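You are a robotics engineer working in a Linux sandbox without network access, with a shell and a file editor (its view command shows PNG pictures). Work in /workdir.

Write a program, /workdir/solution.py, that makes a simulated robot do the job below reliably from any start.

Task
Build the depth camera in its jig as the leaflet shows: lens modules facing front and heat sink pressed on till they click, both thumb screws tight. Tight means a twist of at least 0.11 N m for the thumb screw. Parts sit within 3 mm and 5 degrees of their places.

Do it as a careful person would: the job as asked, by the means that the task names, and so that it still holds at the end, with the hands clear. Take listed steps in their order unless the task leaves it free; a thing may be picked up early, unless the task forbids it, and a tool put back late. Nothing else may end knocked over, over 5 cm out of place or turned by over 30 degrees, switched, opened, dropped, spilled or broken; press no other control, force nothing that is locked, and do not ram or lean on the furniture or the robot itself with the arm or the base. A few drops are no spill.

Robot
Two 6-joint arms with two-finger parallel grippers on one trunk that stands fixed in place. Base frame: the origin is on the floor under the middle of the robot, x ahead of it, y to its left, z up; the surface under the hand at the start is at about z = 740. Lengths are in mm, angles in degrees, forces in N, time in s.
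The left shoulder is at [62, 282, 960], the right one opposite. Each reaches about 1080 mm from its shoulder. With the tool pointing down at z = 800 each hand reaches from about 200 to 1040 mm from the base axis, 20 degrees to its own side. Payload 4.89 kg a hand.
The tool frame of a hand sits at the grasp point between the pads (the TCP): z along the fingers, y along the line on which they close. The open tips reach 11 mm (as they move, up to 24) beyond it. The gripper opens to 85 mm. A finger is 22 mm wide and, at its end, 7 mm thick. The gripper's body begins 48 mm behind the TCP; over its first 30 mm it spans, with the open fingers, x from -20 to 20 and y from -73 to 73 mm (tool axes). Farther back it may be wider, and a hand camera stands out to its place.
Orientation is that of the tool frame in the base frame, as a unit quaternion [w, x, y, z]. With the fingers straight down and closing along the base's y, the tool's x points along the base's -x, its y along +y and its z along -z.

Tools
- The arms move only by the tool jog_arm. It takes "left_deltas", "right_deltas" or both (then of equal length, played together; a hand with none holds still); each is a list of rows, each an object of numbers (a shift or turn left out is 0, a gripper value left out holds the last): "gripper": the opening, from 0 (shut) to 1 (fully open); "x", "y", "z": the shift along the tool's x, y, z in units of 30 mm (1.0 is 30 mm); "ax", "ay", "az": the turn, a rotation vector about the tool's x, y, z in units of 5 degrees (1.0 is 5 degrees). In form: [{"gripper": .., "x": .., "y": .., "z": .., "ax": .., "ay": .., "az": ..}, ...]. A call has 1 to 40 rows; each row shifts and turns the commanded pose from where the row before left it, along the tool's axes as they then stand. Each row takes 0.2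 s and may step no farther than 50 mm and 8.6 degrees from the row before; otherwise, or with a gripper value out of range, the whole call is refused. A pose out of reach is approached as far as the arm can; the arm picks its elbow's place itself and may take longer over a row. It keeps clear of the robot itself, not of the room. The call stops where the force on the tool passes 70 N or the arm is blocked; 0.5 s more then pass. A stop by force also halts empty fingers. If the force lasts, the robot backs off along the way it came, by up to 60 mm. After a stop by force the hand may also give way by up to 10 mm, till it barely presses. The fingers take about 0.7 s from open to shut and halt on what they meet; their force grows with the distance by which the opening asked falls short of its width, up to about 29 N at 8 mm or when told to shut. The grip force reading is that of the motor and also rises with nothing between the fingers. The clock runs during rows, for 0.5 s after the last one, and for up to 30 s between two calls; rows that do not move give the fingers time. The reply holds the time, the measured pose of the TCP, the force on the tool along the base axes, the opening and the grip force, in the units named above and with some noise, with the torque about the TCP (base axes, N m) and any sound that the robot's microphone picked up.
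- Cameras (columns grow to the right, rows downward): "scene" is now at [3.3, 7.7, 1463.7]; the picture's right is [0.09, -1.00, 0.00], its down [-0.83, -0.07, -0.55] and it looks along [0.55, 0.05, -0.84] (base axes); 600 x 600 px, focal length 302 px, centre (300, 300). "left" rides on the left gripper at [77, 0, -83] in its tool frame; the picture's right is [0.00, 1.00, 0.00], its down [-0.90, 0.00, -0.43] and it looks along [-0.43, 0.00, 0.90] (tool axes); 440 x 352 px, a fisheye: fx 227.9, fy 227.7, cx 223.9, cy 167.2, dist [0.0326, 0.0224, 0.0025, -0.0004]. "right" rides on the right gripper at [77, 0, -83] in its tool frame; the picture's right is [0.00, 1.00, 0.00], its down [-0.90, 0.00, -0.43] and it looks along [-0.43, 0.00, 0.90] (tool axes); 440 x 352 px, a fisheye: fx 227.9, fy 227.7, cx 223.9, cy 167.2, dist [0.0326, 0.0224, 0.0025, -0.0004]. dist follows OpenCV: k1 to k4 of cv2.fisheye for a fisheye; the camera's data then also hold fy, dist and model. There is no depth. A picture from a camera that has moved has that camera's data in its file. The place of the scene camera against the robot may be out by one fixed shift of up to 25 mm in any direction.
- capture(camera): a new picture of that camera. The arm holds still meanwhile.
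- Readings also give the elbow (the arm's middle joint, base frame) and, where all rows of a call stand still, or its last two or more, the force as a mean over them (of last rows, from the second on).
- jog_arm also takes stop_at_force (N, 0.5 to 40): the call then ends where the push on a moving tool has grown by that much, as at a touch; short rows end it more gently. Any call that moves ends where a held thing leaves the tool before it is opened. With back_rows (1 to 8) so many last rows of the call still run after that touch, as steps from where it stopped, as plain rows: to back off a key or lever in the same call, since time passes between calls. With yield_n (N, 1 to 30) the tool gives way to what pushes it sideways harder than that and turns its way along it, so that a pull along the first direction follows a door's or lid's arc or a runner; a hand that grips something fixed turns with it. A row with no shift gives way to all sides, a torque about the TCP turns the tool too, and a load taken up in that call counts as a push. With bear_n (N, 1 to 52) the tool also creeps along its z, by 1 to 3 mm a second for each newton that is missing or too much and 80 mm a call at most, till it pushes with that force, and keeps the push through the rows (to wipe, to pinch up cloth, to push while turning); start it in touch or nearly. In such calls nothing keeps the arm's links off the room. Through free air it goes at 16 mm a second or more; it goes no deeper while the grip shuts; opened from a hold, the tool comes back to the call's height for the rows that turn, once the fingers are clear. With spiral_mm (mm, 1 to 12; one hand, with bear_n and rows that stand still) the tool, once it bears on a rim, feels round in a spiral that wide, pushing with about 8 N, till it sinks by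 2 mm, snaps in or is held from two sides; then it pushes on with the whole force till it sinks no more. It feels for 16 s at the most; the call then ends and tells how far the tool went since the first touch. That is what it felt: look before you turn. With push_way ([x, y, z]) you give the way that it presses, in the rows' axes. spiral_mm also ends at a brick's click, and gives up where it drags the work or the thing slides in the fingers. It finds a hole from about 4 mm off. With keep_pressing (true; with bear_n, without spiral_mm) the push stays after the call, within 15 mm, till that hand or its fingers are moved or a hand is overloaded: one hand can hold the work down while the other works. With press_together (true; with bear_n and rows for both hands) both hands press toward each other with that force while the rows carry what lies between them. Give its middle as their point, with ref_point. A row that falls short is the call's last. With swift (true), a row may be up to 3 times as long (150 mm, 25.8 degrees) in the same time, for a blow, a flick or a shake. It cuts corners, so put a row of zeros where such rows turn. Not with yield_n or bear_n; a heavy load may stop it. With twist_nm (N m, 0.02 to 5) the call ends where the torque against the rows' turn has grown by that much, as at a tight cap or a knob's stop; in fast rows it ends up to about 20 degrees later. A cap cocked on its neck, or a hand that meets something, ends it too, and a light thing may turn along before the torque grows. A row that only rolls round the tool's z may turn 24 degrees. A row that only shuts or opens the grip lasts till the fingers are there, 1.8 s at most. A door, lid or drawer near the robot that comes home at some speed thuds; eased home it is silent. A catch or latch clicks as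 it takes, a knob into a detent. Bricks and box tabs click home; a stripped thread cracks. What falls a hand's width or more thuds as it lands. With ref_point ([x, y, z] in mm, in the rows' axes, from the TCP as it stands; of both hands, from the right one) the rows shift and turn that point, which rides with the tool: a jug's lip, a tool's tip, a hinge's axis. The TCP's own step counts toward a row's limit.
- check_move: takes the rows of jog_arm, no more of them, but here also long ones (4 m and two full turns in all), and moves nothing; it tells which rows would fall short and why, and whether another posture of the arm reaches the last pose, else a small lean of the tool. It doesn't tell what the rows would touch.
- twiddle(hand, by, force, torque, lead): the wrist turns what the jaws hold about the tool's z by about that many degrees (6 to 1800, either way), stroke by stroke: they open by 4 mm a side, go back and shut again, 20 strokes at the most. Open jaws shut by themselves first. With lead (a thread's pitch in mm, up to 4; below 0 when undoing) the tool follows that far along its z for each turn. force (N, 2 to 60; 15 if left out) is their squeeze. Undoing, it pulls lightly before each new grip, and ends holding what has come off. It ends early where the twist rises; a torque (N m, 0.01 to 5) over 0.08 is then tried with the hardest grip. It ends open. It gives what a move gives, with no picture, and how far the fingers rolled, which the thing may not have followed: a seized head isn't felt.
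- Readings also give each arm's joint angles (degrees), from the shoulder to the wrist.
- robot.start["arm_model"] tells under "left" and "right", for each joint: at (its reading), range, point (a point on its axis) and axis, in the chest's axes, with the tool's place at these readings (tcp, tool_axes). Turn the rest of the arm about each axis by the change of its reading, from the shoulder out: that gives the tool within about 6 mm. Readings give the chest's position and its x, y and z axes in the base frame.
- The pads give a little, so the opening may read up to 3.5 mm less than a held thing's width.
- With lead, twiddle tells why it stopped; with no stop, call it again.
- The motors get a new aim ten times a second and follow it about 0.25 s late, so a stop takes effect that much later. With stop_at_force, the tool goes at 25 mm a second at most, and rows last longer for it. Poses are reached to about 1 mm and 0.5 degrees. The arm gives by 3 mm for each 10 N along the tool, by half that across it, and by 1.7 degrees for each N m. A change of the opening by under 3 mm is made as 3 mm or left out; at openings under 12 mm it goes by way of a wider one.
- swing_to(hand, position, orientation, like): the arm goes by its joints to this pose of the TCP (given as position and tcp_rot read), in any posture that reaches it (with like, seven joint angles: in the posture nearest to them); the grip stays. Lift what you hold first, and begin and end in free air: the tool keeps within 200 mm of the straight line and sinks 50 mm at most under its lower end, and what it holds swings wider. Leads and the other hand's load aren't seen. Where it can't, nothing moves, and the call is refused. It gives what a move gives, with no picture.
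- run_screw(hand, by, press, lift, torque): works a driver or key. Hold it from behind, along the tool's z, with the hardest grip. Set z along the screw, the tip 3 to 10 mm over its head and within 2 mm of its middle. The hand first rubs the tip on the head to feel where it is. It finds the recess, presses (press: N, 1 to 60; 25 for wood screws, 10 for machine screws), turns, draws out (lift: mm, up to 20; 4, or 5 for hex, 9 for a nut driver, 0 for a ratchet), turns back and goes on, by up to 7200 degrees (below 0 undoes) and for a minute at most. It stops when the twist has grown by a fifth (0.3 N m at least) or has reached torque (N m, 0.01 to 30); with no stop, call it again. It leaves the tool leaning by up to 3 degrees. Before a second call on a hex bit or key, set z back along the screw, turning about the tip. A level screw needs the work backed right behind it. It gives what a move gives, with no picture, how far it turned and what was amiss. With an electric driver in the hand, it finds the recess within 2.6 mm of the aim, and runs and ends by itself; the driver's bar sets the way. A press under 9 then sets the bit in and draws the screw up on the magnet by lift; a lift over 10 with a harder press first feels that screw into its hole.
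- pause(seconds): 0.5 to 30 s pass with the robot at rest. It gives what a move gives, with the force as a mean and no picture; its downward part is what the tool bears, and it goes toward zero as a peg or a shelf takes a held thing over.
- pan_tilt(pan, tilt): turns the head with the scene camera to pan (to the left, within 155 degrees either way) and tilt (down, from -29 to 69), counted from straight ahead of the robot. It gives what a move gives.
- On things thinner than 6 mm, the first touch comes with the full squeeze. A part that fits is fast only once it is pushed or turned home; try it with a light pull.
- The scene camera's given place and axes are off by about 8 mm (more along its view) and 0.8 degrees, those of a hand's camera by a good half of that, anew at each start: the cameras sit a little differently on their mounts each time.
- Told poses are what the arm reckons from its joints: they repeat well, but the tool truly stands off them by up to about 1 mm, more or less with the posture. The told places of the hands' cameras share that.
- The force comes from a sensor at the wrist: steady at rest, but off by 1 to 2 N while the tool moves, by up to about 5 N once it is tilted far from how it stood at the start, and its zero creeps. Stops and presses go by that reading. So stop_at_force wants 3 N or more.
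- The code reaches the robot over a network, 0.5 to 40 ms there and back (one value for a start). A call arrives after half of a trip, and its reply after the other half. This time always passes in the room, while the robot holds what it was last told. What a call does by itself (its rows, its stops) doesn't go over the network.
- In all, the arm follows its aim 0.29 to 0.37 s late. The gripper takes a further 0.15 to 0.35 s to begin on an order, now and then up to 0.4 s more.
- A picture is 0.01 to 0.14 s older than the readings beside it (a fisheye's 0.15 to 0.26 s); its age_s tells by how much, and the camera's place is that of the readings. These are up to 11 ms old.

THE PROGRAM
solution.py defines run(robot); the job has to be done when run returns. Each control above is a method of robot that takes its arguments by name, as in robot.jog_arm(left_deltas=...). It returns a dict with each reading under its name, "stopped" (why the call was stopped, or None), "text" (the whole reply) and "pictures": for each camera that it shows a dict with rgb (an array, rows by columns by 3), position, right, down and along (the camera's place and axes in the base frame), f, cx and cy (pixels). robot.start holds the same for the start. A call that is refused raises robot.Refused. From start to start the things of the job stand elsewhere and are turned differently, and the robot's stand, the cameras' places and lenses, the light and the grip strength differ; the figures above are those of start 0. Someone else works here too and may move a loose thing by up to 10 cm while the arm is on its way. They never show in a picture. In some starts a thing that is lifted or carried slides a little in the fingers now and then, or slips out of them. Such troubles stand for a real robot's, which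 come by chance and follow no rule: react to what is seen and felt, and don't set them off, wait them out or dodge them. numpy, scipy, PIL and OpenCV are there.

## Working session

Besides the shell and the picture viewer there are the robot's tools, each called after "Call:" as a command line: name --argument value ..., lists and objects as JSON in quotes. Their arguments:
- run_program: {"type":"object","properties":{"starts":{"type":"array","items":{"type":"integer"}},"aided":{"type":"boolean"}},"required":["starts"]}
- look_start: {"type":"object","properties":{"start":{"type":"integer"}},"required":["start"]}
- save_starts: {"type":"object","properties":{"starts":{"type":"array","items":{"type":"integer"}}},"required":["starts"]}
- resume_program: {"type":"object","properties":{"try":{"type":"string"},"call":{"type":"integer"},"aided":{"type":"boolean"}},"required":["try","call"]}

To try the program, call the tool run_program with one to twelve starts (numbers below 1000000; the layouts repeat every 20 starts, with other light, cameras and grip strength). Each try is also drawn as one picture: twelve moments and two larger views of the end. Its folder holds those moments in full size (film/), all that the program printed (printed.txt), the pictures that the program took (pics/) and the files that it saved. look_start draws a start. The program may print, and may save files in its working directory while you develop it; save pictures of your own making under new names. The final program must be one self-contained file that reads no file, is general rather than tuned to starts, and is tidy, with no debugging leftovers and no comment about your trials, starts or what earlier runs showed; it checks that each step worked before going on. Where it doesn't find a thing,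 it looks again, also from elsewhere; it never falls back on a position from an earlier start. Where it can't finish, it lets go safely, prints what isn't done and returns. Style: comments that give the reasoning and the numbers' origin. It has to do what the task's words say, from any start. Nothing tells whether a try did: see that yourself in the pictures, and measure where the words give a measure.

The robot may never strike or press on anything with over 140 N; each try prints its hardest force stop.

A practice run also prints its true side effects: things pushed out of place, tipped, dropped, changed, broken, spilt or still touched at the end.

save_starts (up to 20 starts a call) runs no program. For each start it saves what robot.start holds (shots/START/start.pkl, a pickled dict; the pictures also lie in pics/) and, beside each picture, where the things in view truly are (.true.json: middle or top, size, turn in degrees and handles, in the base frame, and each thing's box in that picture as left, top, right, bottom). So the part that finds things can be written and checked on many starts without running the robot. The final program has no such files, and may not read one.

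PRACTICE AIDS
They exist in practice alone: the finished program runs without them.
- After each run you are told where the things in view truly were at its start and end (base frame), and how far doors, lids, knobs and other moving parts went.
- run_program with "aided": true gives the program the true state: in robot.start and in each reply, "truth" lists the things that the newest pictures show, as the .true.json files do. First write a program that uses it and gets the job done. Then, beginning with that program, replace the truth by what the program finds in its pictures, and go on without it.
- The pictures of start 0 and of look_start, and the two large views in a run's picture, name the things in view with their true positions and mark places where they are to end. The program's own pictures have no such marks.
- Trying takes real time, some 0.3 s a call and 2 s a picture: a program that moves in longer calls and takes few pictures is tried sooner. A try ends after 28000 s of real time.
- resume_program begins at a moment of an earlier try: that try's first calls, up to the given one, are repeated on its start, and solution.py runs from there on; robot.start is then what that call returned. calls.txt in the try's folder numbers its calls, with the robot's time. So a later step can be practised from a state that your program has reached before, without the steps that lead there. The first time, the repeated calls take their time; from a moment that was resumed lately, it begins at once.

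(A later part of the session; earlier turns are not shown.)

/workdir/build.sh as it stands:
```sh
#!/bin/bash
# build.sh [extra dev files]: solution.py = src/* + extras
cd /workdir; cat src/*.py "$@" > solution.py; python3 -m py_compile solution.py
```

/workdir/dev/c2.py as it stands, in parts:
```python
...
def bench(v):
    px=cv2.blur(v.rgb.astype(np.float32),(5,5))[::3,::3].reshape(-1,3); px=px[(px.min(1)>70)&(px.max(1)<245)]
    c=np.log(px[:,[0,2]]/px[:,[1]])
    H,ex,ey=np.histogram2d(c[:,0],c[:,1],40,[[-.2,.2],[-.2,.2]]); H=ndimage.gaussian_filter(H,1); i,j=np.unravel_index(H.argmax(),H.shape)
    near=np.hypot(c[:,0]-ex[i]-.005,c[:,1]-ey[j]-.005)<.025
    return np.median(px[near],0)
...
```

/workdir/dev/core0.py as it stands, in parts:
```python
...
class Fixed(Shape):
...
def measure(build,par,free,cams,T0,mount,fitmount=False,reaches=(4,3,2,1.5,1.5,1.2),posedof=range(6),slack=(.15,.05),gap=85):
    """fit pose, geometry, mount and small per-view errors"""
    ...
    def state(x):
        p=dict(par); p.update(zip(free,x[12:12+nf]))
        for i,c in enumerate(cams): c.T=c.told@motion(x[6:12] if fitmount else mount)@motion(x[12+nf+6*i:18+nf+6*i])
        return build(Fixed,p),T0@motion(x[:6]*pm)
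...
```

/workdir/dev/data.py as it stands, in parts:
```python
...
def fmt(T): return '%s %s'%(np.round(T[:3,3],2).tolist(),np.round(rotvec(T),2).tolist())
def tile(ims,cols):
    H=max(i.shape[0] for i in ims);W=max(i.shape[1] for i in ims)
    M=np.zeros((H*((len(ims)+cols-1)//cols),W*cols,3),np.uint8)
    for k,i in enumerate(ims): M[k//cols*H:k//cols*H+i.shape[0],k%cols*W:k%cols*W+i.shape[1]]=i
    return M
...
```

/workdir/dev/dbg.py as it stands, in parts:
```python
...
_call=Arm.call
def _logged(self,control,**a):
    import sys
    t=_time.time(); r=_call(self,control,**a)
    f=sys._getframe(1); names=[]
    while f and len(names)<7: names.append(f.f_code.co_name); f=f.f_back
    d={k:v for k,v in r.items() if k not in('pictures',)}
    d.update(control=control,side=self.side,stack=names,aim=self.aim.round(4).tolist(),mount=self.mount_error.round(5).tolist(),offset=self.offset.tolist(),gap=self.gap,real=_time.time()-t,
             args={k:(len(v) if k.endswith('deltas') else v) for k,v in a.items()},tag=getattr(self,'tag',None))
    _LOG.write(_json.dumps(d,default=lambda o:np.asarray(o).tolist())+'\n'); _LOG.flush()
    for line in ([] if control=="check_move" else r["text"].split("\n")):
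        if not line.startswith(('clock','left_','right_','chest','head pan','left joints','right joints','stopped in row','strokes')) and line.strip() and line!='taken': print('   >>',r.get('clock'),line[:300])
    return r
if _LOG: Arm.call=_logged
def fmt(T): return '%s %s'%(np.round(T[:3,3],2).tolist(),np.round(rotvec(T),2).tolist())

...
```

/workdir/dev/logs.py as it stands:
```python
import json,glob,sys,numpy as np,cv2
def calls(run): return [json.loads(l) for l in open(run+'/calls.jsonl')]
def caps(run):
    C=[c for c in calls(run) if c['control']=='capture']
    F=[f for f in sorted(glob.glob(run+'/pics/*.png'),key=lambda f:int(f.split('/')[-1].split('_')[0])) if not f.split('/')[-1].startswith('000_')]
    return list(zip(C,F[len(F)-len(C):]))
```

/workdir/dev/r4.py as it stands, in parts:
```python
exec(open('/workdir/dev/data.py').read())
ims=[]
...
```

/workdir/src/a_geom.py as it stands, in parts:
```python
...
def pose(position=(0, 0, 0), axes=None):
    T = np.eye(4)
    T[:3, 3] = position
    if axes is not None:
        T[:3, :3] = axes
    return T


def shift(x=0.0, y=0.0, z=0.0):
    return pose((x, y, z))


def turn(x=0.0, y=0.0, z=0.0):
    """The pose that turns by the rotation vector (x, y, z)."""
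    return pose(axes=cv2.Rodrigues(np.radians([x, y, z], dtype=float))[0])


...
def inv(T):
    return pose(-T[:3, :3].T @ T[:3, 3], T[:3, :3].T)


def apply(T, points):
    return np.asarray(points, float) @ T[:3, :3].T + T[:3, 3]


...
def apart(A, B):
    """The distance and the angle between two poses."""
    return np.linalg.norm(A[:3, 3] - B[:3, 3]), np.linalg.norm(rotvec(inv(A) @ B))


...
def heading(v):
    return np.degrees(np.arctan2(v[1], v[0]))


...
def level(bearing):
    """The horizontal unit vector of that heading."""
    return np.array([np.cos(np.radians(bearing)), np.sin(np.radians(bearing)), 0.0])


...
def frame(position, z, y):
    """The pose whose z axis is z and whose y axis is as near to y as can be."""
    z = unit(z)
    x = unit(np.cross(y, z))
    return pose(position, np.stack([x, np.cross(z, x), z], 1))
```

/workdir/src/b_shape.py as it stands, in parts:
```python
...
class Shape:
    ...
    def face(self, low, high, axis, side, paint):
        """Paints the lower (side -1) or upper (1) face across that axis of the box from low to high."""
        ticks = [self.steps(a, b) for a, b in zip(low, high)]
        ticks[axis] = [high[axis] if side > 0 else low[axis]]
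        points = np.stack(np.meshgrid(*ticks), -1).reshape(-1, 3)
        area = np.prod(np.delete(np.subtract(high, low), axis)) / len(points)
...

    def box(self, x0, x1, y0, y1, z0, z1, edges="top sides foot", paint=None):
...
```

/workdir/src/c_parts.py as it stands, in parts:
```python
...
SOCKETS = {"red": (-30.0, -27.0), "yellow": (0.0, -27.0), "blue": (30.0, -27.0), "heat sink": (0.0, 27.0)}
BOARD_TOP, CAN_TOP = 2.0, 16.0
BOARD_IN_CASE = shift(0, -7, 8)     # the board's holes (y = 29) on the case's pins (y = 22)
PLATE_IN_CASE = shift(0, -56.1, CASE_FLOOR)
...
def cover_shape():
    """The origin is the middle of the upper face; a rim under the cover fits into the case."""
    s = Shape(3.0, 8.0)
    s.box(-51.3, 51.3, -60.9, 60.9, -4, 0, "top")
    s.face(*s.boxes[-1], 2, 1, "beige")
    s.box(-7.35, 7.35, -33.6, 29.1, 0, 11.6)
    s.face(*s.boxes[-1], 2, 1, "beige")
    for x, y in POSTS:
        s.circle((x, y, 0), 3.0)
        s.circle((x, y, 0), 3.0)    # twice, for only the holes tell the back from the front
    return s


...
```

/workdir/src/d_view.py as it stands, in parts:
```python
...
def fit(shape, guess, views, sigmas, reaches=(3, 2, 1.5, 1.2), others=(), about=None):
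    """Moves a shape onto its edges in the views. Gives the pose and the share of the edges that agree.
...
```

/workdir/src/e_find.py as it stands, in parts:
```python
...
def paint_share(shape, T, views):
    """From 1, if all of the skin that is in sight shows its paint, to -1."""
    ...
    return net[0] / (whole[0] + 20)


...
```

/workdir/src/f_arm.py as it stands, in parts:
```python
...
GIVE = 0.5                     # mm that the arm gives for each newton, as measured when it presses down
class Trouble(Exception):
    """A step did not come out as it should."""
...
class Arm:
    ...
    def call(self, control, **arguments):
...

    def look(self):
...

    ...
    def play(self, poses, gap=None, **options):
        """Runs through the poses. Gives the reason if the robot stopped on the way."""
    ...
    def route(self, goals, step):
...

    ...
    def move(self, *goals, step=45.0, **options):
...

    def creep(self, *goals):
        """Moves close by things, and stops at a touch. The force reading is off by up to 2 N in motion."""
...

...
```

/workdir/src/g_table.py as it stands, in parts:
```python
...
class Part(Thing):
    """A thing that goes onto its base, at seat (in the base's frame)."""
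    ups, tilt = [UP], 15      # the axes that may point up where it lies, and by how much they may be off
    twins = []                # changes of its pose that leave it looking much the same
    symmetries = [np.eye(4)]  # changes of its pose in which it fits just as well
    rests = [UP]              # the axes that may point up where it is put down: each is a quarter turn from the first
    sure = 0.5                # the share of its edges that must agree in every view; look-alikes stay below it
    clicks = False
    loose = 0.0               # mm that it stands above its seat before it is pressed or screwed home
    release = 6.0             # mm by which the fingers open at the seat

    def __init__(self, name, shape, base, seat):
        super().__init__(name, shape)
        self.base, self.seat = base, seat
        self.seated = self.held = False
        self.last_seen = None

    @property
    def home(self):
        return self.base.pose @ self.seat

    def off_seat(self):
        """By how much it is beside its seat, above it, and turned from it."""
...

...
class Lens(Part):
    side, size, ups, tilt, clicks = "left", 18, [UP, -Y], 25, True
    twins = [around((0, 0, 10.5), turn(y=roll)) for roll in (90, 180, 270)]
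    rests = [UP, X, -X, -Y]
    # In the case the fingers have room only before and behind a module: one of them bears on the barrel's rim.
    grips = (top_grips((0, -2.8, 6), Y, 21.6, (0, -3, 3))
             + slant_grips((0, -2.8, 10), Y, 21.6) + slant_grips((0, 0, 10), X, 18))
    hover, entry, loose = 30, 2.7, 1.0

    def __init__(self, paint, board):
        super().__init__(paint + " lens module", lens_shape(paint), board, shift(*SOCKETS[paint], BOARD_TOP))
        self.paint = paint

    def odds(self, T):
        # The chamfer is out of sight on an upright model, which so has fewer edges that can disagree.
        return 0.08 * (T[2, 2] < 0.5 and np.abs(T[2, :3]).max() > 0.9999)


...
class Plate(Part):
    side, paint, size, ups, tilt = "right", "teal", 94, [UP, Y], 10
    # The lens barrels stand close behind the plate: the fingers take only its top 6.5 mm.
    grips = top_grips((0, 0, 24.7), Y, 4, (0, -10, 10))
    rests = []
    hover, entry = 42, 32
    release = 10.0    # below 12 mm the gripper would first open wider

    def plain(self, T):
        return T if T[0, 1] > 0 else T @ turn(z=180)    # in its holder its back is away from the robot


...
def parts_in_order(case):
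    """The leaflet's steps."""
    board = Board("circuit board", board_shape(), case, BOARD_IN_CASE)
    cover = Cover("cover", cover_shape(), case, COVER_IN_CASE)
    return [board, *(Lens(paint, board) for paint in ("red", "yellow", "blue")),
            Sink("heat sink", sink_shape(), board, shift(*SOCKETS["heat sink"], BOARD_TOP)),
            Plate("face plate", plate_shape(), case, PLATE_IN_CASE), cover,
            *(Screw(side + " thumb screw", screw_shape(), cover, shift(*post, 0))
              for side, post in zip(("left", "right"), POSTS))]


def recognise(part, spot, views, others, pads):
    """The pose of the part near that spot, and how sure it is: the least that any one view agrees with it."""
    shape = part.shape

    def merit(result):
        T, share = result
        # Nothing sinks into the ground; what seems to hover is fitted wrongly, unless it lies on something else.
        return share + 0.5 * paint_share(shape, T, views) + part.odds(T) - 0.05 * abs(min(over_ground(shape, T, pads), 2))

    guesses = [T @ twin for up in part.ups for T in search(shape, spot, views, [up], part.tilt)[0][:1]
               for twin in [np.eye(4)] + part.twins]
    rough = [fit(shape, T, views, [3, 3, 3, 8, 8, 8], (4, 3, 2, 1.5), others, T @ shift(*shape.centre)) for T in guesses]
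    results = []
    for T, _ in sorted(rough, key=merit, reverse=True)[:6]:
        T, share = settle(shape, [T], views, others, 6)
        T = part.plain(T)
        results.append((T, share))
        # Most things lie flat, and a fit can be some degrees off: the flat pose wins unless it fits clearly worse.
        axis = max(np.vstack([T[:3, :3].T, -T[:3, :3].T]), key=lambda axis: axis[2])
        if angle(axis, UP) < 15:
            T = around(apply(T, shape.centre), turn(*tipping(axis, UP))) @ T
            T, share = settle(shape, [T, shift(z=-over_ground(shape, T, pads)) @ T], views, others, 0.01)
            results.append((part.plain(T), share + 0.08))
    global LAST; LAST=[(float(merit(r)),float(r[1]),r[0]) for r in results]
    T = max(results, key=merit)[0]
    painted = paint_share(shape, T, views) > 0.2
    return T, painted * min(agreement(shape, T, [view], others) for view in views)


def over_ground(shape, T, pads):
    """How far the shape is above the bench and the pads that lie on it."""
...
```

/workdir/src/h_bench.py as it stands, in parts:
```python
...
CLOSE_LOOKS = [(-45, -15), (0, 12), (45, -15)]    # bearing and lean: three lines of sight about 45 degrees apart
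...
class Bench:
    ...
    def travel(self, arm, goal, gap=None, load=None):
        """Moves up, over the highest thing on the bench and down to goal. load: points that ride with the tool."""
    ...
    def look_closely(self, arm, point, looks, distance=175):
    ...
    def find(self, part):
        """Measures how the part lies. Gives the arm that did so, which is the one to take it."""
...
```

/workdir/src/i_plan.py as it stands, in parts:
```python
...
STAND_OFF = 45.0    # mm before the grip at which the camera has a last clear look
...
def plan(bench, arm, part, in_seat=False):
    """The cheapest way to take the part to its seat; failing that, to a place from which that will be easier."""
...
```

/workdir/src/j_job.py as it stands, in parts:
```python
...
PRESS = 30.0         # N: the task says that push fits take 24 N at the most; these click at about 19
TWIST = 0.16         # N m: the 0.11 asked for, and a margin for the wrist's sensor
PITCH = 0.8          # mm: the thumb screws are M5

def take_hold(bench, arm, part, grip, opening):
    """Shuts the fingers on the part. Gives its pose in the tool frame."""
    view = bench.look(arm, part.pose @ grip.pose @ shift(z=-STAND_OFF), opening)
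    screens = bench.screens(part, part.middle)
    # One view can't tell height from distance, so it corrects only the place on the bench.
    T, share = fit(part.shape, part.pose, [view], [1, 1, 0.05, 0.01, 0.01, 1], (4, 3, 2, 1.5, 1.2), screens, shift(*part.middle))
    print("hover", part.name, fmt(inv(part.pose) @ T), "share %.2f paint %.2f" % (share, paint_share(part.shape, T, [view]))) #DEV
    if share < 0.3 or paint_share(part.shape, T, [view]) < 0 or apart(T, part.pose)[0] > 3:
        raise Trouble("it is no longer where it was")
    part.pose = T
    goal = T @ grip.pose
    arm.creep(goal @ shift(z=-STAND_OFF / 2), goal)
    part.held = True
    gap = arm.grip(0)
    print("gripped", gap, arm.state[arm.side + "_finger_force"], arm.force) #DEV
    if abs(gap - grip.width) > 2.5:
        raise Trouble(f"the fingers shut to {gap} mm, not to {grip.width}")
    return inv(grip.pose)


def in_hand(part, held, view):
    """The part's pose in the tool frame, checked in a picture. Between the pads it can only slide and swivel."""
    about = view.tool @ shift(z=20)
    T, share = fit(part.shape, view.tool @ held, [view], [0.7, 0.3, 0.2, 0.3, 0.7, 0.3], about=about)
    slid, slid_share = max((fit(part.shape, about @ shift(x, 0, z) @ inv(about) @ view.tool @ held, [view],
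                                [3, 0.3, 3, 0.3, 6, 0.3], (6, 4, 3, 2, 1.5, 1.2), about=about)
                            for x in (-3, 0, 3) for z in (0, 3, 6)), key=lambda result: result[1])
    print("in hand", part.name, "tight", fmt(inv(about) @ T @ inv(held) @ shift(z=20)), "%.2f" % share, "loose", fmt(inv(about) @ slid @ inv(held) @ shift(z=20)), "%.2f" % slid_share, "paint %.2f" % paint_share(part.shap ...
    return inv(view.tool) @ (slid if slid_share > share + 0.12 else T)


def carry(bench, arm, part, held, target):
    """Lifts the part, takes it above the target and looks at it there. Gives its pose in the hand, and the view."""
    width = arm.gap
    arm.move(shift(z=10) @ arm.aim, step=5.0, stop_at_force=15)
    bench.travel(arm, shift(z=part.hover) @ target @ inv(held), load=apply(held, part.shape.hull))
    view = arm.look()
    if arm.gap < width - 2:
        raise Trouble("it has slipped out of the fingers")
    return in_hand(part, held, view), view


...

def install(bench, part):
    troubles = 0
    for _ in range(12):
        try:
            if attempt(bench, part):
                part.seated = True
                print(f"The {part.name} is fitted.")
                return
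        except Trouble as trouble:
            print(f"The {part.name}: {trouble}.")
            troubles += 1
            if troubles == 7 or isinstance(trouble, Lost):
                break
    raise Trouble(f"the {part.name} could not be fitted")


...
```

```bash
cd /workdir && cp -r src src_v1 && python3 - <<'E'
p='src/c_parts.py'; s=open(p).read()
s=s.replace("BOARD_IN_CASE = shift(0, -7, 8)     #","BOARD_IN_CASE = shift(0, -7, 8.3)   #")
s=s.replace("BOARD_TOP, CAN_TOP = 2.0, 16.0","BOARD_TOP, CHIP_TOP, CAN_TOP = 2.0, 2.7, 16.0")
s=s.replace("""    s.face(*s.boxes[-1], 2, 1, "beige")
    s.box(-7.35,""","""    s.face(*s.boxes[-1], 2, 1, "beige")
    s.box(-47, 47, -50, 40, -7, -4, "")
    s.box(-7.35,""")
open(p,'w').write(s)

p='src/g_table.py'; s=open(p).read()
s=s.replace('''    release = 6.0             # mm by which the fingers open at the seat
''','''    release = 6.0             # mm by which the fingers open at the seat
    # Where it is tried, one after the other. Arm and cameras together are good to about 1 mm.
    asides = [np.eye(4)] + [shift(*r * level(first + step)) for r, first in ((1.2, 0), (2.2, 30))
                            for step in (0, 180, 60, 240, 120, 300)]
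''')
s=s.replace('''    hover, entry, loose = 30, 2.7, 1.0


class Plate''','''    hover, entry, loose = 30, 2.0, 1.4


class Plate''')
s=s.replace('''    release = 10.0    # below 12 mm the gripper would first open wider
''','''    release = 10.0    # below 12 mm the gripper would first open wider
    # Its chamfers centre it from side to side, but each end has to hit a slot that is only 1.4 mm wider than it.
    asides = [shift(y=y) @ turn(z=yaw) for y, yaw in ((0, 0), (0.7, 0), (-0.7, 0), (0, 0.8), (0, -0.8), (1.4, 0), (-1.4, 0),
                                                      (0.7, 0.8), (-0.7, -0.8), (0.7, -0.8), (-0.7, 0.8), (0, 0))]
''')
s=s.replace('shift(*SOCKETS["heat sink"], BOARD_TOP))','shift(*SOCKETS["heat sink"], CHIP_TOP))')
s=s.replace('''    T = max(results, key=merit)[0]
    painted''','''    T = max(results, key=merit)[0]
    gap = over_ground(shape, T, pads)
    if abs(gap) < 1.3:    # it lies on the ground, whose height is known better than the pictures tell
        T = fit(shape, shift(z=-gap) @ T, views, [1, 1, 0.01, 0.01, 0.01, 1], (1.5, 1.2), others, shift(*apply(T, shape.centre)))[0]
    painted''')
open(p,'w').write(s)

p='src/j_job.py'; s=open(p).read()
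a=s.index("def take_hold("); b=s.index("def install(")
new='''def take_hold(bench, arm, part, grip, opening):
    """Shuts the fingers on the part. Gives its pose in the tool frame."""
    view = bench.look(arm, part.pose @ grip.pose @ shift(z=-STAND_OFF), opening)
    screens = bench.screens(part, part.middle)
    # One view can't tell height from distance, so it corrects only the place on the bench.
    T, share = fit(part.shape, part.pose, [view], [1, 1, 0.05, 0.01, 0.01, 1], (4, 3, 2, 1.5, 1.2), screens, shift(*part.middle))
    print("hover", part.name, fmt(inv(part.pose) @ T), "share %.2f paint %.2f" % (share, paint_share(part.shape, T, [view]))) #DEV
    if share < 0.3 or paint_share(part.shape, T, [view]) < 0 or apart(T, part.pose)[0] > 3:
        raise Trouble("it is no longer where it was")
    part.pose = T
    goal = T @ grip.pose
    arm.creep(goal @ shift(z=-STAND_OFF / 2), goal)
    missed = (inv(arm.pose) @ goal)[:3, 3]
    gap = arm.grip(0)
    print("gripped", gap, arm.state[arm.side + "_finger_force"], arm.force, "missed", missed.round(2)) #DEV
    if abs(gap - grip.width) > 2.5:
        raise Trouble(f"the fingers shut to {gap} mm, not to {grip.width}")
    part.held = True
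    # The pads centre the part between them; along them it stays where it was.
    return shift(*missed * (1, 0, 1)) @ inv(grip.pose)


def in_hand(part, held, view):
    """The part's pose in the tool frame, checked in a picture. Between the pads it can only slide and swivel."""
    about = view.tool @ shift(z=20)
    T, share = fit(part.shape, view.tool @ held, [view], [0.7, 0.3, 0.05, 0.3, 0.7, 0.3], about=about)
    slid, slid_share = max((fit(part.shape, about @ shift(x, 0, 0) @ inv(about) @ view.tool @ held, [view],
                                [3, 0.3, 0.05, 0.3, 6, 0.3], (6, 4, 3, 2, 1.5, 1.2), about=about)
                            for x in (-3, 0, 3, 6)), key=lambda result: result[1])
    print("in hand", part.name, "tight", fmt(inv(about) @ T @ inv(held) @ shift(z=20)), "%.2f" % share, "loose", fmt(inv(about) @ slid @ inv(held) @ shift(z=20)), "%.2f" % slid_share, "paint %.2f" % paint_share(part.shape, T, [view]), "gap", view.gap) #DEV
    arm = view.arm; arm.tag = dict(part=part.name, held=held.tolist()); arm.call("check_move", **{arm.side + "_deltas": [{}]}); arm.tag = None #DEV
    return inv(view.tool) @ (slid if slid_share > share + 0.15 else T)


def carry(bench, arm, part, held, target):
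    """Lifts the part, takes it above the target and looks at it there. Gives its pose in the hand, and the view."""
    width = arm.gap
    arm.move(shift(z=10) @ arm.pose, step=5.0, stop_at_force=15)
    bench.travel(arm, shift(z=part.hover) @ target @ inv(held), load=apply(held, part.shape.hull))
    view = arm.look()
    if arm.gap < width - 2:
        raise Trouble("it has slipped out of the fingers")
    return in_hand(part, held, view), view


def lower(arm, goal, entry):
    """Goes straight down to the goal or to a touch. Gives the height that is left."""
    arm.creep(shift(z=entry + 3) @ goal)
    # Slowly where a touch is to be expected: at 3.5 mm a second the arm's lag adds only 2 N to it.
    heights = [entry + 3]
    while heights[-1] > -3:
        heights.append(heights[-1] - (2.5 if 5 < heights[-1] < entry - 4 else 0.7))
    arm.play([shift(z=z) @ goal for z in heights[1:]], stop_at_force=3.5)
    return arm.pose[2, 3] - goal[2, 3]


def measure_base(bench, part, views, others=()):
    """Measures anew what the part goes onto, near its seat. The board has 1.4 mm of play all round on its pins."""
    base, place = part.base, part.home[:3, 3]
    others = bench.screens(base, place) + list(others)
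    starts = [(0, 0)] + [(x, y) for x in (-1.5, 1.5) for y in (-1.5, 1.5) if isinstance(base, Board)]
    return max((fit(base.shape, shift(*start) @ base.pose, views, [0.7, 0.7, 0.05, 0.01, 0.01, 0.4], others=others, about=shift(*place))
                for start in starts), key=lambda result: result[1])


def insert(bench, arm, part, held, target):
    """Sets the part onto its seat, and presses it home if it clicks. It stays in the hand."""
    seat, picked = inv(part.base.pose) @ target, held
    for aside in part.asides:
        held, view = carry(bench, arm, part, picked, target)
        # The base is measured in the same picture as the part, so that the camera's own error drops out.
        base, share = measure_base(bench, part, [view], [(part.shape, view.tool @ held)])
        goal = base @ seat @ aside @ inv(held)
        print("base", fmt(inv(part.base.pose) @ base), "%.2f" % share) #DEV
        idle = arm.force
        height = lower(arm, goal, part.entry) - part.loose
        print("lowered %.2f" % height, "aside", fmt(aside), "dxy", (arm.pose - goal)[:2, 3].round(2), "F", (arm.force - idle).round(1), arm.state[arm.side + "_torque"]) #DEV
        # A rim and the rest before the click are too near in height to be told apart by a touch.
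        if height < (2.6 if part.clicks else 1.8) and (not part.clicks or press(arm, idle)):
            return held, idle
    raise Trouble("it does not go into its seat")


def press(arm, idle):
    """Presses down in steps of 6 N. Tells whether the part clicked."""
    clicks = arm.clicks
    for _ in range(12):
        push = (arm.force - idle)[2]
        print("   press z %.2f F" % arm.pose[2, 3], (arm.force - idle).round(1)) #DEV
        if arm.clicks > clicks or push > PRESS - 2:
            break
        arm.play([shift(z=-GIVE * min(6.0, PRESS - push) * t) @ arm.aim for t in (0.5, 1, 1)])
    ease_off(arm, idle)
    return arm.clicks > clicks


def ease_off(arm, idle):
    push = (arm.force - idle)[2]
    if push > 2:
        arm.play([shift(z=GIVE * push) @ arm.aim] * 2)


def tighten(arm, part):
    """Turns the screw in until it is tight."""
    # The thread takes 4.5 mm, or about 2050 degrees; half as much again is allowed for it to catch.
    left = 3100
    while left > 0:
        reply = arm.call("twiddle", hand=arm.side, by=1080, force=15, torque=TWIST, lead=PITCH)
        arm.aim = arm.pose
        left -= max(abs(reply.get("fingers rolled", 0)), 360)
        print("twiddled z %.2f" % (arm.pose[2, 3] - part.home[2, 3]), "dxy", (arm.pose - part.home)[:2, 3].round(2), reply["stopped"], arm.force, left) #DEV
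        if reply["stopped"]:
            if "torque asked for" in reply["stopped"]:
                return
            break
    raise Trouble("it has not come tight")


def let_go(arm, part):
    """Opens the fingers just enough and draws them back."""
    if arm.state[arm.side + "_finger_force"] > 3:
        arm.grip(arm.gap + part.release)
    part.held = False
    arm.move(arm.aim @ shift(z=-10), arm.aim @ shift(z=-35), step=12)


def confirm(bench, arm, part):
    """Measures the part at its seat."""
    views = bench.look_closely(arm, apply(part.home, part.shape.centre), CLOSE_LOOKS)
    if isinstance(part.base, Part):
        # The board and the cover can shift a little under the fingers; what is fitted to them goes along.
        base, share = measure_base(bench, part, views, [(part.shape, part.home)])
        print("base now", fmt(inv(part.base.home) @ base), "%.2f" % share) #DEV
        for other in bench.parts:
            if other.base is part.base and other.seated:
                other.pose = base @ inv(part.base.pose) @ other.pose
        part.base.pose = base
    home = min((part.home @ s for s in part.symmetries), key=lambda T: apart(T, part.pose)[1])
    middle = apply(home, part.shape.centre)
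    screens = bench.screens(part, middle)
    tilt = 0.3 if isinstance(part, Screw) else 1.5    # a screw's own outline tells little of its tilt
    starts = [(0, 0, 0), (0, 0, 3), (0, 0, 6)] + [(x, y, 0) for x in (-1.5, 1.5) for y in (-1.5, 1.5)]
    part.pose, share = max((fit(part.shape, shift(*start) @ home, views, [2, 2, 2, tilt, tilt, 2], others=screens, about=shift(*middle))
                            for start in starts), key=lambda result: result[1])
    beside, above, turned = part.off_seat()
    print("confirm", part.name, fmt(inv(home) @ part.pose), "beside %.1f above %.1f turned %.1f share %.2f" % (beside, above, turned, share), "paint %.2f" % paint_share(part.shape, part.pose, views)) #DEV
    if share < 0.3:
        raise Trouble("it is not to be seen at its seat")
    # The task allows 3 mm and 5 degrees; the rest is left for the error of this measure.
    if np.hypot(beside, max(above, 0)) > 2.4 or turned > 4:
        raise Trouble(f"it is {beside:.1f} mm beside its seat, {above:.1f} mm above it and turned by {turned:.0f} degrees")
    # The seats are level and at known heights, more exactly so than the pictures tell.
    part.pose = shift(*part.pose[:2, 3], home[2, 3]) @ turn(z=heading(part.pose[:3, 0]))


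def set_down(bench, arm, part, held, target):
    held, _ = carry(bench, arm, part, held, target)
    lower(arm, target @ inv(held), 8)
    part.pose = arm.pose @ held


def attempt(bench, part):
    """Brings the part one step nearer to being fitted. Tells whether it is fitted now."""
    arm = bench.find(part)
    beside, above, turned = part.off_seat()
    screw = isinstance(part, Screw)
    in_seat = beside < (4 if screw else 1.5) and above < part.loose + 2 and turned < (22 if screw else 4)
    if in_seat and screw:
        part.pose = shift(z=np.clip(above, 0, part.loose)) @ part.home
    grip, opening, target, seating = plan(bench, arm, part, in_seat)
    final, idle, held = seating and grip.seats, arm.force, None
    try:
        held = take_hold(bench, arm, part, grip, opening)
        if not seating:
            set_down(bench, arm, part, held, target)
        elif not in_seat:
            held, idle = insert(bench, arm, part, held, target)
            part.pose = arm.pose @ held
        elif part.clicks:
            press(arm, idle)
        if final and screw:
            tighten(arm, part)
        let_go(arm, part)
    except Trouble:
        recover(bench, arm, part, grip, held)
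        raise
    part.last_seen = part.middle
    if final:
        confirm(bench, arm, part)
    return final


def recover(bench, arm, part, grip, held):
    """Leaves the part at rest and the hand empty and clear, whatever went wrong."""
    if part.held and abs(arm.gap - grip.width) < 2.5 and arm.state[arm.side + "_finger_force"] > 3:
        try:
            set_down(bench, arm, part, held, part.pose)    # where it was taken from
        except Trouble:
            arm.play([shift(z=-z) @ arm.aim for z in np.arange(2, 80, 2)], stop_at_force=4)
            part.pose = arm.pose @ held
    elif part.held:
        part.pose, part.last_seen = None, arm.pose[:3, 3]
    try:
        let_go(arm, part)
    except Trouble:
        arm.play(arm.route([shift(z=40) @ arm.aim], 10))


'''
s=s[:a]+new+s[b:]
open(p,'w').write(s)
E
grep -n '"fingers rolled"' runs/013_start26/calls.jsonl | head -1 | python3 -c "
import sys,json
l=sys.stdin.readline(); c=json.loads(l[l.index(':')+1:]); print({k:v for k,v in c.items() if k in('fingers rolled','strokes','right_finger_gap','right_finger_force','right_torque','heard')})"
./build.sh dev/dbg.py
```

```text
{'right_torque': [-0.01, 0.05, 0.01], 'right_finger_gap': 27.5, 'right_finger_force': 0.0, 'fingers rolled': 360.0, 'strokes': 4}
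```

```bash
cd /workdir && python3 - <<'E'
p='src/j_job.py'; s=open(p).read()
s=s.replace("arm.move(shift(z=10) @ arm.pose, step","arm.move(shift(z=10) @ arm.aim, step")
i=s.index("    arm = view.arm; arm.tag"); j=s.index("\n",i)
s=s[:i]+"    note(kind='in_hand', part=part.name, held=held, tool=view.tool, tight=inv(view.tool) @ T, loose=inv(view.tool) @ slid) #DEV"+s[j:]
open(p,'w').write(s)
p='dev/dbg.py'; s=open(p).read()
s=s.replace("def fmt(T)","""_N=[0]
def note(**d):
    if _LOG:
        with open('notes.jsonl','a') as f: f.write(_json.dumps(dict(d,call=_N[0]),default=lambda o:np.asarray(o).tolist())+'\\n')
_print=print
def print(*a,**k):
    t=' '.join(str(x) for x in a)
    with open('dev.txt','a') as f: f.write('%d %s\\n'%(_N[0],t))
    if t.startswith(('Giving','The ','!')) and not t.endswith('is fitted.'): _print(t)
def fmt(T)""")
s=s.replace("    t=_time.time(); r=_call(self,control,**a)","    t=_time.time(); r=_call(self,control,**a); _N[0]+=1")
open(p,'w').write(s)
p='dev/data.py'; s=open(p).read()
s=s.replace("def tile(","def note(**d): pass\ndef tile(",1)
open(p,'w').write(s)
E
./build.sh dev/dbg.py
```

```text
(no output)
```

Call:
run_program --starts '[40,41,42,43,44,45,46,47,48,49,50,51]' --aided true

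```text
start 40: the program ran to its end; ended at 408 s after 273 calls; force stops 0; side effects: none; picture: runs/016_start40/film.png
truly, at the start (base frame, mm): circuit board middle [773.0, 349.0, 751.0], turned -80.0 degrees; face plate middle [554.0, -164.0, 761.0], turned -93.0 degrees; camera cover middle [709.0, -136.0, 754.0], turned 173.0 degrees; lens module middle [558.0, 3.0, 749.0], turned 88.0 degrees; lens module middle [586.0, 354.0, 754.0], turned -96.0 degrees; lens module middle [578.0, 273.0, 754.0], turned -133.0 degrees; heat sink middle [689.0, 344.0, 754.0], turned -96.0 degrees; thumb screw middle [635.0, -251.0, 754.0], turned -33.0 degrees; thumb screw middle [674.0, -248.0, 756.0], turned 145.0 degrees; parts pad middle [627.0, -199.0, 750.0], turned -93.0 degrees; black plug middle [630.0, 509.0, 746.0], turned -90.0 degrees; black lead middle [537.0, 555.0, 743.0]; black plug middle [630.0, 601.0, 746.0], turned -90.0 degrees; camera case middle [695.0, 30.0, 768.0], turned -90.0 degrees; green plug middle [630.0, 640.0, 746.0], turned -90.0 degrees; parts pad middle [642.0, 283.0, 746.0], turned -96.0 degrees
truly, at the end (base frame, mm): circuit board middle [688.0, 30.0, 766.0], turned -90.0 degrees; face plate middle [537.0, -164.0, 751.0], turned -94.0 degrees; camera cover middle [709.0, -136.0, 754.0], turned 173.0 degrees; lens module middle [658.0, 60.0, 770.0], turned -90.0 degrees; lens module middle [658.0, 30.0, 770.0], turned -89.0 degrees; lens module middle [658.0, 0.0, 770.0], turned -91.0 degrees; heat sink middle [715.0, 30.0, 770.0], turned -90.0 degrees; thumb screw middle [635.0, -251.0, 754.0], turned -33.0 degrees; treat box left lid wing middle [549.0, -487.0, 741.0], turned to 0.0 degrees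 (shut 90.0, open 0.0); black lead middle [537.0, 555.0, 743.0]; treat box left back ear middle [540.0, -596.0, 741.0], turned to 0.0 degrees (shut 90.0, open 0.0); black plug middle [630.0, 509.0, 746.0], turned -90.0 degrees; black plug middle [630.0, 601.0, 746.0], turned -90.0 degrees; treat box lid middle [660.0, -490.0, 741.0], turned to 0.0 degrees (shut 90.0, open 0.0); treat box left side middle [539.0, -707.0, 741.0], turned to 0.0 degrees (shut 90.0, open 0.0); treat box lid flap middle [660.0, -389.0, 741.0], turned to 0.0 degrees (shut 90.0, open 0.0)
truly, parts that move: treat box lid flap turns from 90 (shut) to 0 (open) degrees: 0 at the start, 0 to 0 on the way, 0 at the end; treat box lid turns from 90 (shut) to 0 (open) degrees: 0 at the start, 0 to 0 on the way, 0 at the end; treat box right lid wing turns from 90 (shut) to 0 (open) degrees: 0 at the start, 0 to 0 on the way, 0 at the end; treat box left lid wing turns from 90 (shut) to 0 (open) degrees: 0 at the start, 0 to 0 on the way, 0 at the end; treat box left back ear turns from 90 (shut) to 0 (open) degrees: 0 at the start, 0 to 0 on the way, 0 at the end; treat box left side turns from 90 (shut) to 0 (open) degrees: 0 at the start, 0 to 0 on the way, 0 at the end
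The face plate: the right arm stopped: stopped in row 4 (right hand): the held thing left the tool; the commanded pose is now the measured one.
The face plate: the fingers can't get at the face plate.
The face plate: the fingers can't get at the face plate.
The face plate: the fingers can't get at the face plate.
The face plate: the fingers can't get at the face plate.
The face plate: the fingers can't get at the face plate.
The face plate: the fingers can't get at the face plate.
Giving up: the face plate could not be fitted. Not fitted: face plate, cover, left thumb screw, right thumb screw.

start 41: the program ran to its end; ended at 888 s after 369 calls; force stops 0; side effects: none; picture: runs/016_start41/film.png
truly, at the start (base frame, mm): circuit board middle [617.0, 172.0, 755.0], turned -169.0 degrees; face plate middle [523.0, -206.0, 761.0], turned -89.0 degrees; camera cover middle [487.0, -32.0, 753.0], turned 123.0 degrees; lens module middle [551.0, 162.0, 754.0], turned 10.0 degrees; lens module middle [534.0, 340.0, 754.0], turned -81.0 degrees; lens module middle [545.0, 276.0, 754.0], turned -81.0 degrees; heat sink middle [636.0, 357.0, 754.0], turned -81.0 degrees; thumb screw middle [599.0, -310.0, 763.0], turned 91.0 degrees; thumb screw middle [671.0, -332.0, 754.0], turned 31.0 degrees; parts pad middle [598.0, -235.0, 750.0], turned -89.0 degrees; camera case middle [645.0, 30.0, 768.0], turned -90.0 degrees; treat box lid flap middle [610.0, -389.0, 741.0], turned to 0.0 degrees (shut 90.0, open 0.0); black plug middle [580.0, 509.0, 746.0], turned -90.0 degrees; parts pad middle [607.0, 286.0, 746.0], turned -81.0 degrees; black plug middle [580.0, 601.0, 746.0], turned -90.0 degrees; black lead middle [487.0, 555.0, 743.0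]
truly, at the end (base frame, mm): circuit board middle [638.0, 29.0, 766.0], turned -90.0 degrees; face plate middle [589.0, 29.0, 770.0], turned -90.0 degrees; camera cover middle [645.0, 30.0, 793.0], turned -90.0 degrees; lens module middle [608.0, 59.0, 770.0], turned -89.0 degrees; lens module middle [608.0, 29.0, 770.0], turned -90.0 degrees; lens module middle [608.0, -1.0, 770.0], turned -90.0 degrees; heat sink middle [665.0, 30.0, 770.0], turned -90.0 degrees; thumb screw middle [693.0, -10.0, 792.0], turned -137.0 degrees; thumb screw middle [693.0, 70.0, 792.0], turned -124.0 degrees; treat box left lid wing middle [499.0, -487.0, 741.0], turned to 0.0 degrees (shut 90.0, open 0.0); black lead middle [487.0, 555.0, 743.0]; treat box left back ear middle [490.0, -596.0, 741.0], turned to 0.0 degrees (shut 90.0, open 0.0); black plug middle [580.0, 509.0, 746.0], turned -90.0 degrees; treat box lid middle [610.0, -490.0, 741.0], turned to 0.0 degrees (shut 90.0, open 0.0); black plug middle [580.0, 601.0, 746.0], turned -90.0 degrees; treat box lid flap middle [610.0, -389.0, 741.0], turned to 0.0 degrees (shut 90.0, open 0.0)
truly, parts that move: treat box lid flap turns from 90 (shut) to 0 (open) degrees: 0 at the start, 0 to 0 on the way, 0 at the end; treat box lid turns from 90 (shut) to 0 (open) degrees: 0 at the start, 0 to 0 on the way, 0 at the end; treat box right lid wing turns from 90 (shut) to 0 (open) degrees: 0 at the start, 0 to 0 on the way, 0 at the end; treat box left lid wing turns from 90 (shut) to 0 (open) degrees: 0 at the start, 0 to 0 on the way, 0 at the end; treat box left back ear turns from 90 (shut) to 0 (open) degrees: 0 at the start, 0 to 0 on the way, 0 at the end; treat box back wall turns from 90 (shut) to 0 (open) degrees: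 -0 at the start, -0 to -0 on the way, -0 at the end; treat box right back ear turns from 90 (shut) to 0 (open) degrees: 0 at the start, 0 to 0 on the way, 0 at the end

start 42: the program ran to its end; ended at 980 s after 654 calls; force stops 0; side effects: none; picture: runs/016_start42/film.png
truly, at the start (base frame, mm): circuit board middle [642.0, 176.0, 761.0], turned 53.0 degrees; face plate middle [586.0, -233.0, 761.0], turned -96.0 degrees; camera cover middle [721.0, -200.0, 755.0], turned -80.0 degrees; lens module middle [540.0, 153.0, 754.0], turned -98.0 degrees; lens module middle [573.0, 298.0, 754.0], turned -2.0 degrees; lens module middle [549.0, 217.0, 754.0], turned -98.0 degrees; heat sink middle [659.0, 268.0, 754.0], turned -98.0 degrees; thumb screw middle [661.0, -344.0, 763.0], turned 38.0 degrees; thumb screw middle [729.0, -332.0, 756.0], turned -98.0 degrees; parts pad middle [658.0, -271.0, 750.0], turned -96.0 degrees; parts pad middle [611.0, 209.0, 746.0], turned -98.0 degrees; treat box lid flap middle [660.0, -439.0, 741.0], turned to 0.0 degrees (shut 90.0, open 0.0); treat box lid middle [660.0, -540.0, 741.0], turned to 0.0 degrees (shut 90.0, open 0.0); treat box left lid wing middle [550.0, -537.0, 741.0], turned to 0.0 degrees (shut 90.0, open 0.0); treat box right lid wing middle [771.0, -537.0, 741.0], turned to 0.0 degrees (shut 90.0, open 0.0); camera case middle [695.0, -20.0, 768.0], turned -90.0 degrees
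truly, at the end (base frame, mm): circuit board middle [687.0, -19.0, 766.0], turned -90.0 degrees; face plate middle [639.0, -19.0, 770.0], turned -90.0 degrees; camera cover middle [721.0, -200.0, 755.0], turned -80.0 degrees; lens module middle [657.0, 11.0, 770.0], turned -91.0 degrees; lens module middle [657.0, -19.0, 770.0], turned -90.0 degrees; lens module middle [657.0, -49.0, 770.0], turned -90.0 degrees; heat sink middle [714.0, -19.0, 770.0], turned -90.0 degrees; thumb screw middle [661.0, -344.0, 763.0], turned 38.0 degrees; thumb screw middle [728.0, -332.0, 756.0], turned -97.0 degrees; black lead middle [537.0, 505.0, 743.0]; treat box left lid wing middle [550.0, -537.0, 741.0], turned to 0.0 degrees (shut 90.0, open 0.0); treat box left back ear middle [540.0, -646.0, 741.0], turned to 0.0 degrees (shut 90.0, open 0.0); black plug middle [630.0, 459.0, 746.0], turned -90.0 degrees; black plug middle [630.0, 551.0, 746.0], turned -90.0 degrees; green plug middle [629.0, 590.0, 746.0], turned -90.0 degrees; treat box lid flap middle [660.0, -439.0, 741.0], turned to 0.0 degrees (shut 90.0, open 0.0)
truly, parts that move: treat box lid flap turns from 90 (shut) to 0 (open) degrees: 0 at the start, 0 to 0 on the way, 0 at the end; treat box lid turns from 90 (shut) to 0 (open) degrees: 0 at the start, 0 to 0 on the way, 0 at the end; treat box left lid wing turns from 90 (shut) to 0 (open) degrees: 0 at the start, 0 to 0 on the way, 0 at the end; treat box right lid wing turns from 90 (shut) to 0 (open) degrees: 0 at the start, 0 to 0 on the way, 0 at the end; treat box left back ear turns from 90 (shut) to 0 (open) degrees: 0 at the start, 0 to 0 on the way, 0 at the end; treat box back wall turns from 90 (shut) to 0 (open) degrees: -0 at the start,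 -0 to -0 on the way, -0 at the end
The face plate: it does not go into its seat.
The face plate: it does not go into its seat.
The face plate: it does not go into its seat.
The face plate: it does not go into its seat.
The face plate: it does not go into its seat.
The face plate: the fingers shut to 0.0 mm, not to 4.
The face plate: the fingers shut to 0.0 mm, not to 4.
Giving up: the face plate could not be fitted. Not fitted: face plate, cover, left thumb screw, right thumb screw.

start 43: the program ran to its end; ended at 481 s after 288 calls; force stops 0; side effects: none; picture: runs/016_start43/film.png
truly, at the start (base frame, mm): circuit board middle [594.0, 150.0, 760.0], turned -171.0 degrees; face plate middle [415.0, -259.0, 761.0], turned -88.0 degrees; camera cover middle [510.0, -225.0, 755.0], turned -52.0 degrees; lens module middle [433.0, 139.0, 754.0], turned 130.0 degrees; lens module middle [481.0, 305.0, 754.0], turned -107.0 degrees; lens module middle [462.0, 243.0, 754.0], turned -107.0 degrees; heat sink middle [560.0, 269.0, 754.0], turned 99.0 degrees; thumb screw middle [494.0, -361.0, 763.0], turned 92.0 degrees; thumb screw middle [541.0, -340.0, 756.0], turned -92.0 degrees; parts pad middle [491.0, -286.0, 750.0], turned -88.0 degrees; camera case middle [545.0, -20.0, 768.0], turned -90.0 degrees; parts pad middle [522.0, 225.0, 746.0], turned -107.0 degrees; camera leaflet middle [811.0, -59.0, 873.0], turned -91.0 degrees; treat box lid flap middle [510.0, -439.0, 741.0], turned to 0.0 degrees (shut 90.0, open 0.0); black plug middle [480.0, 459.0, 746.0], turned -90.0 degrees
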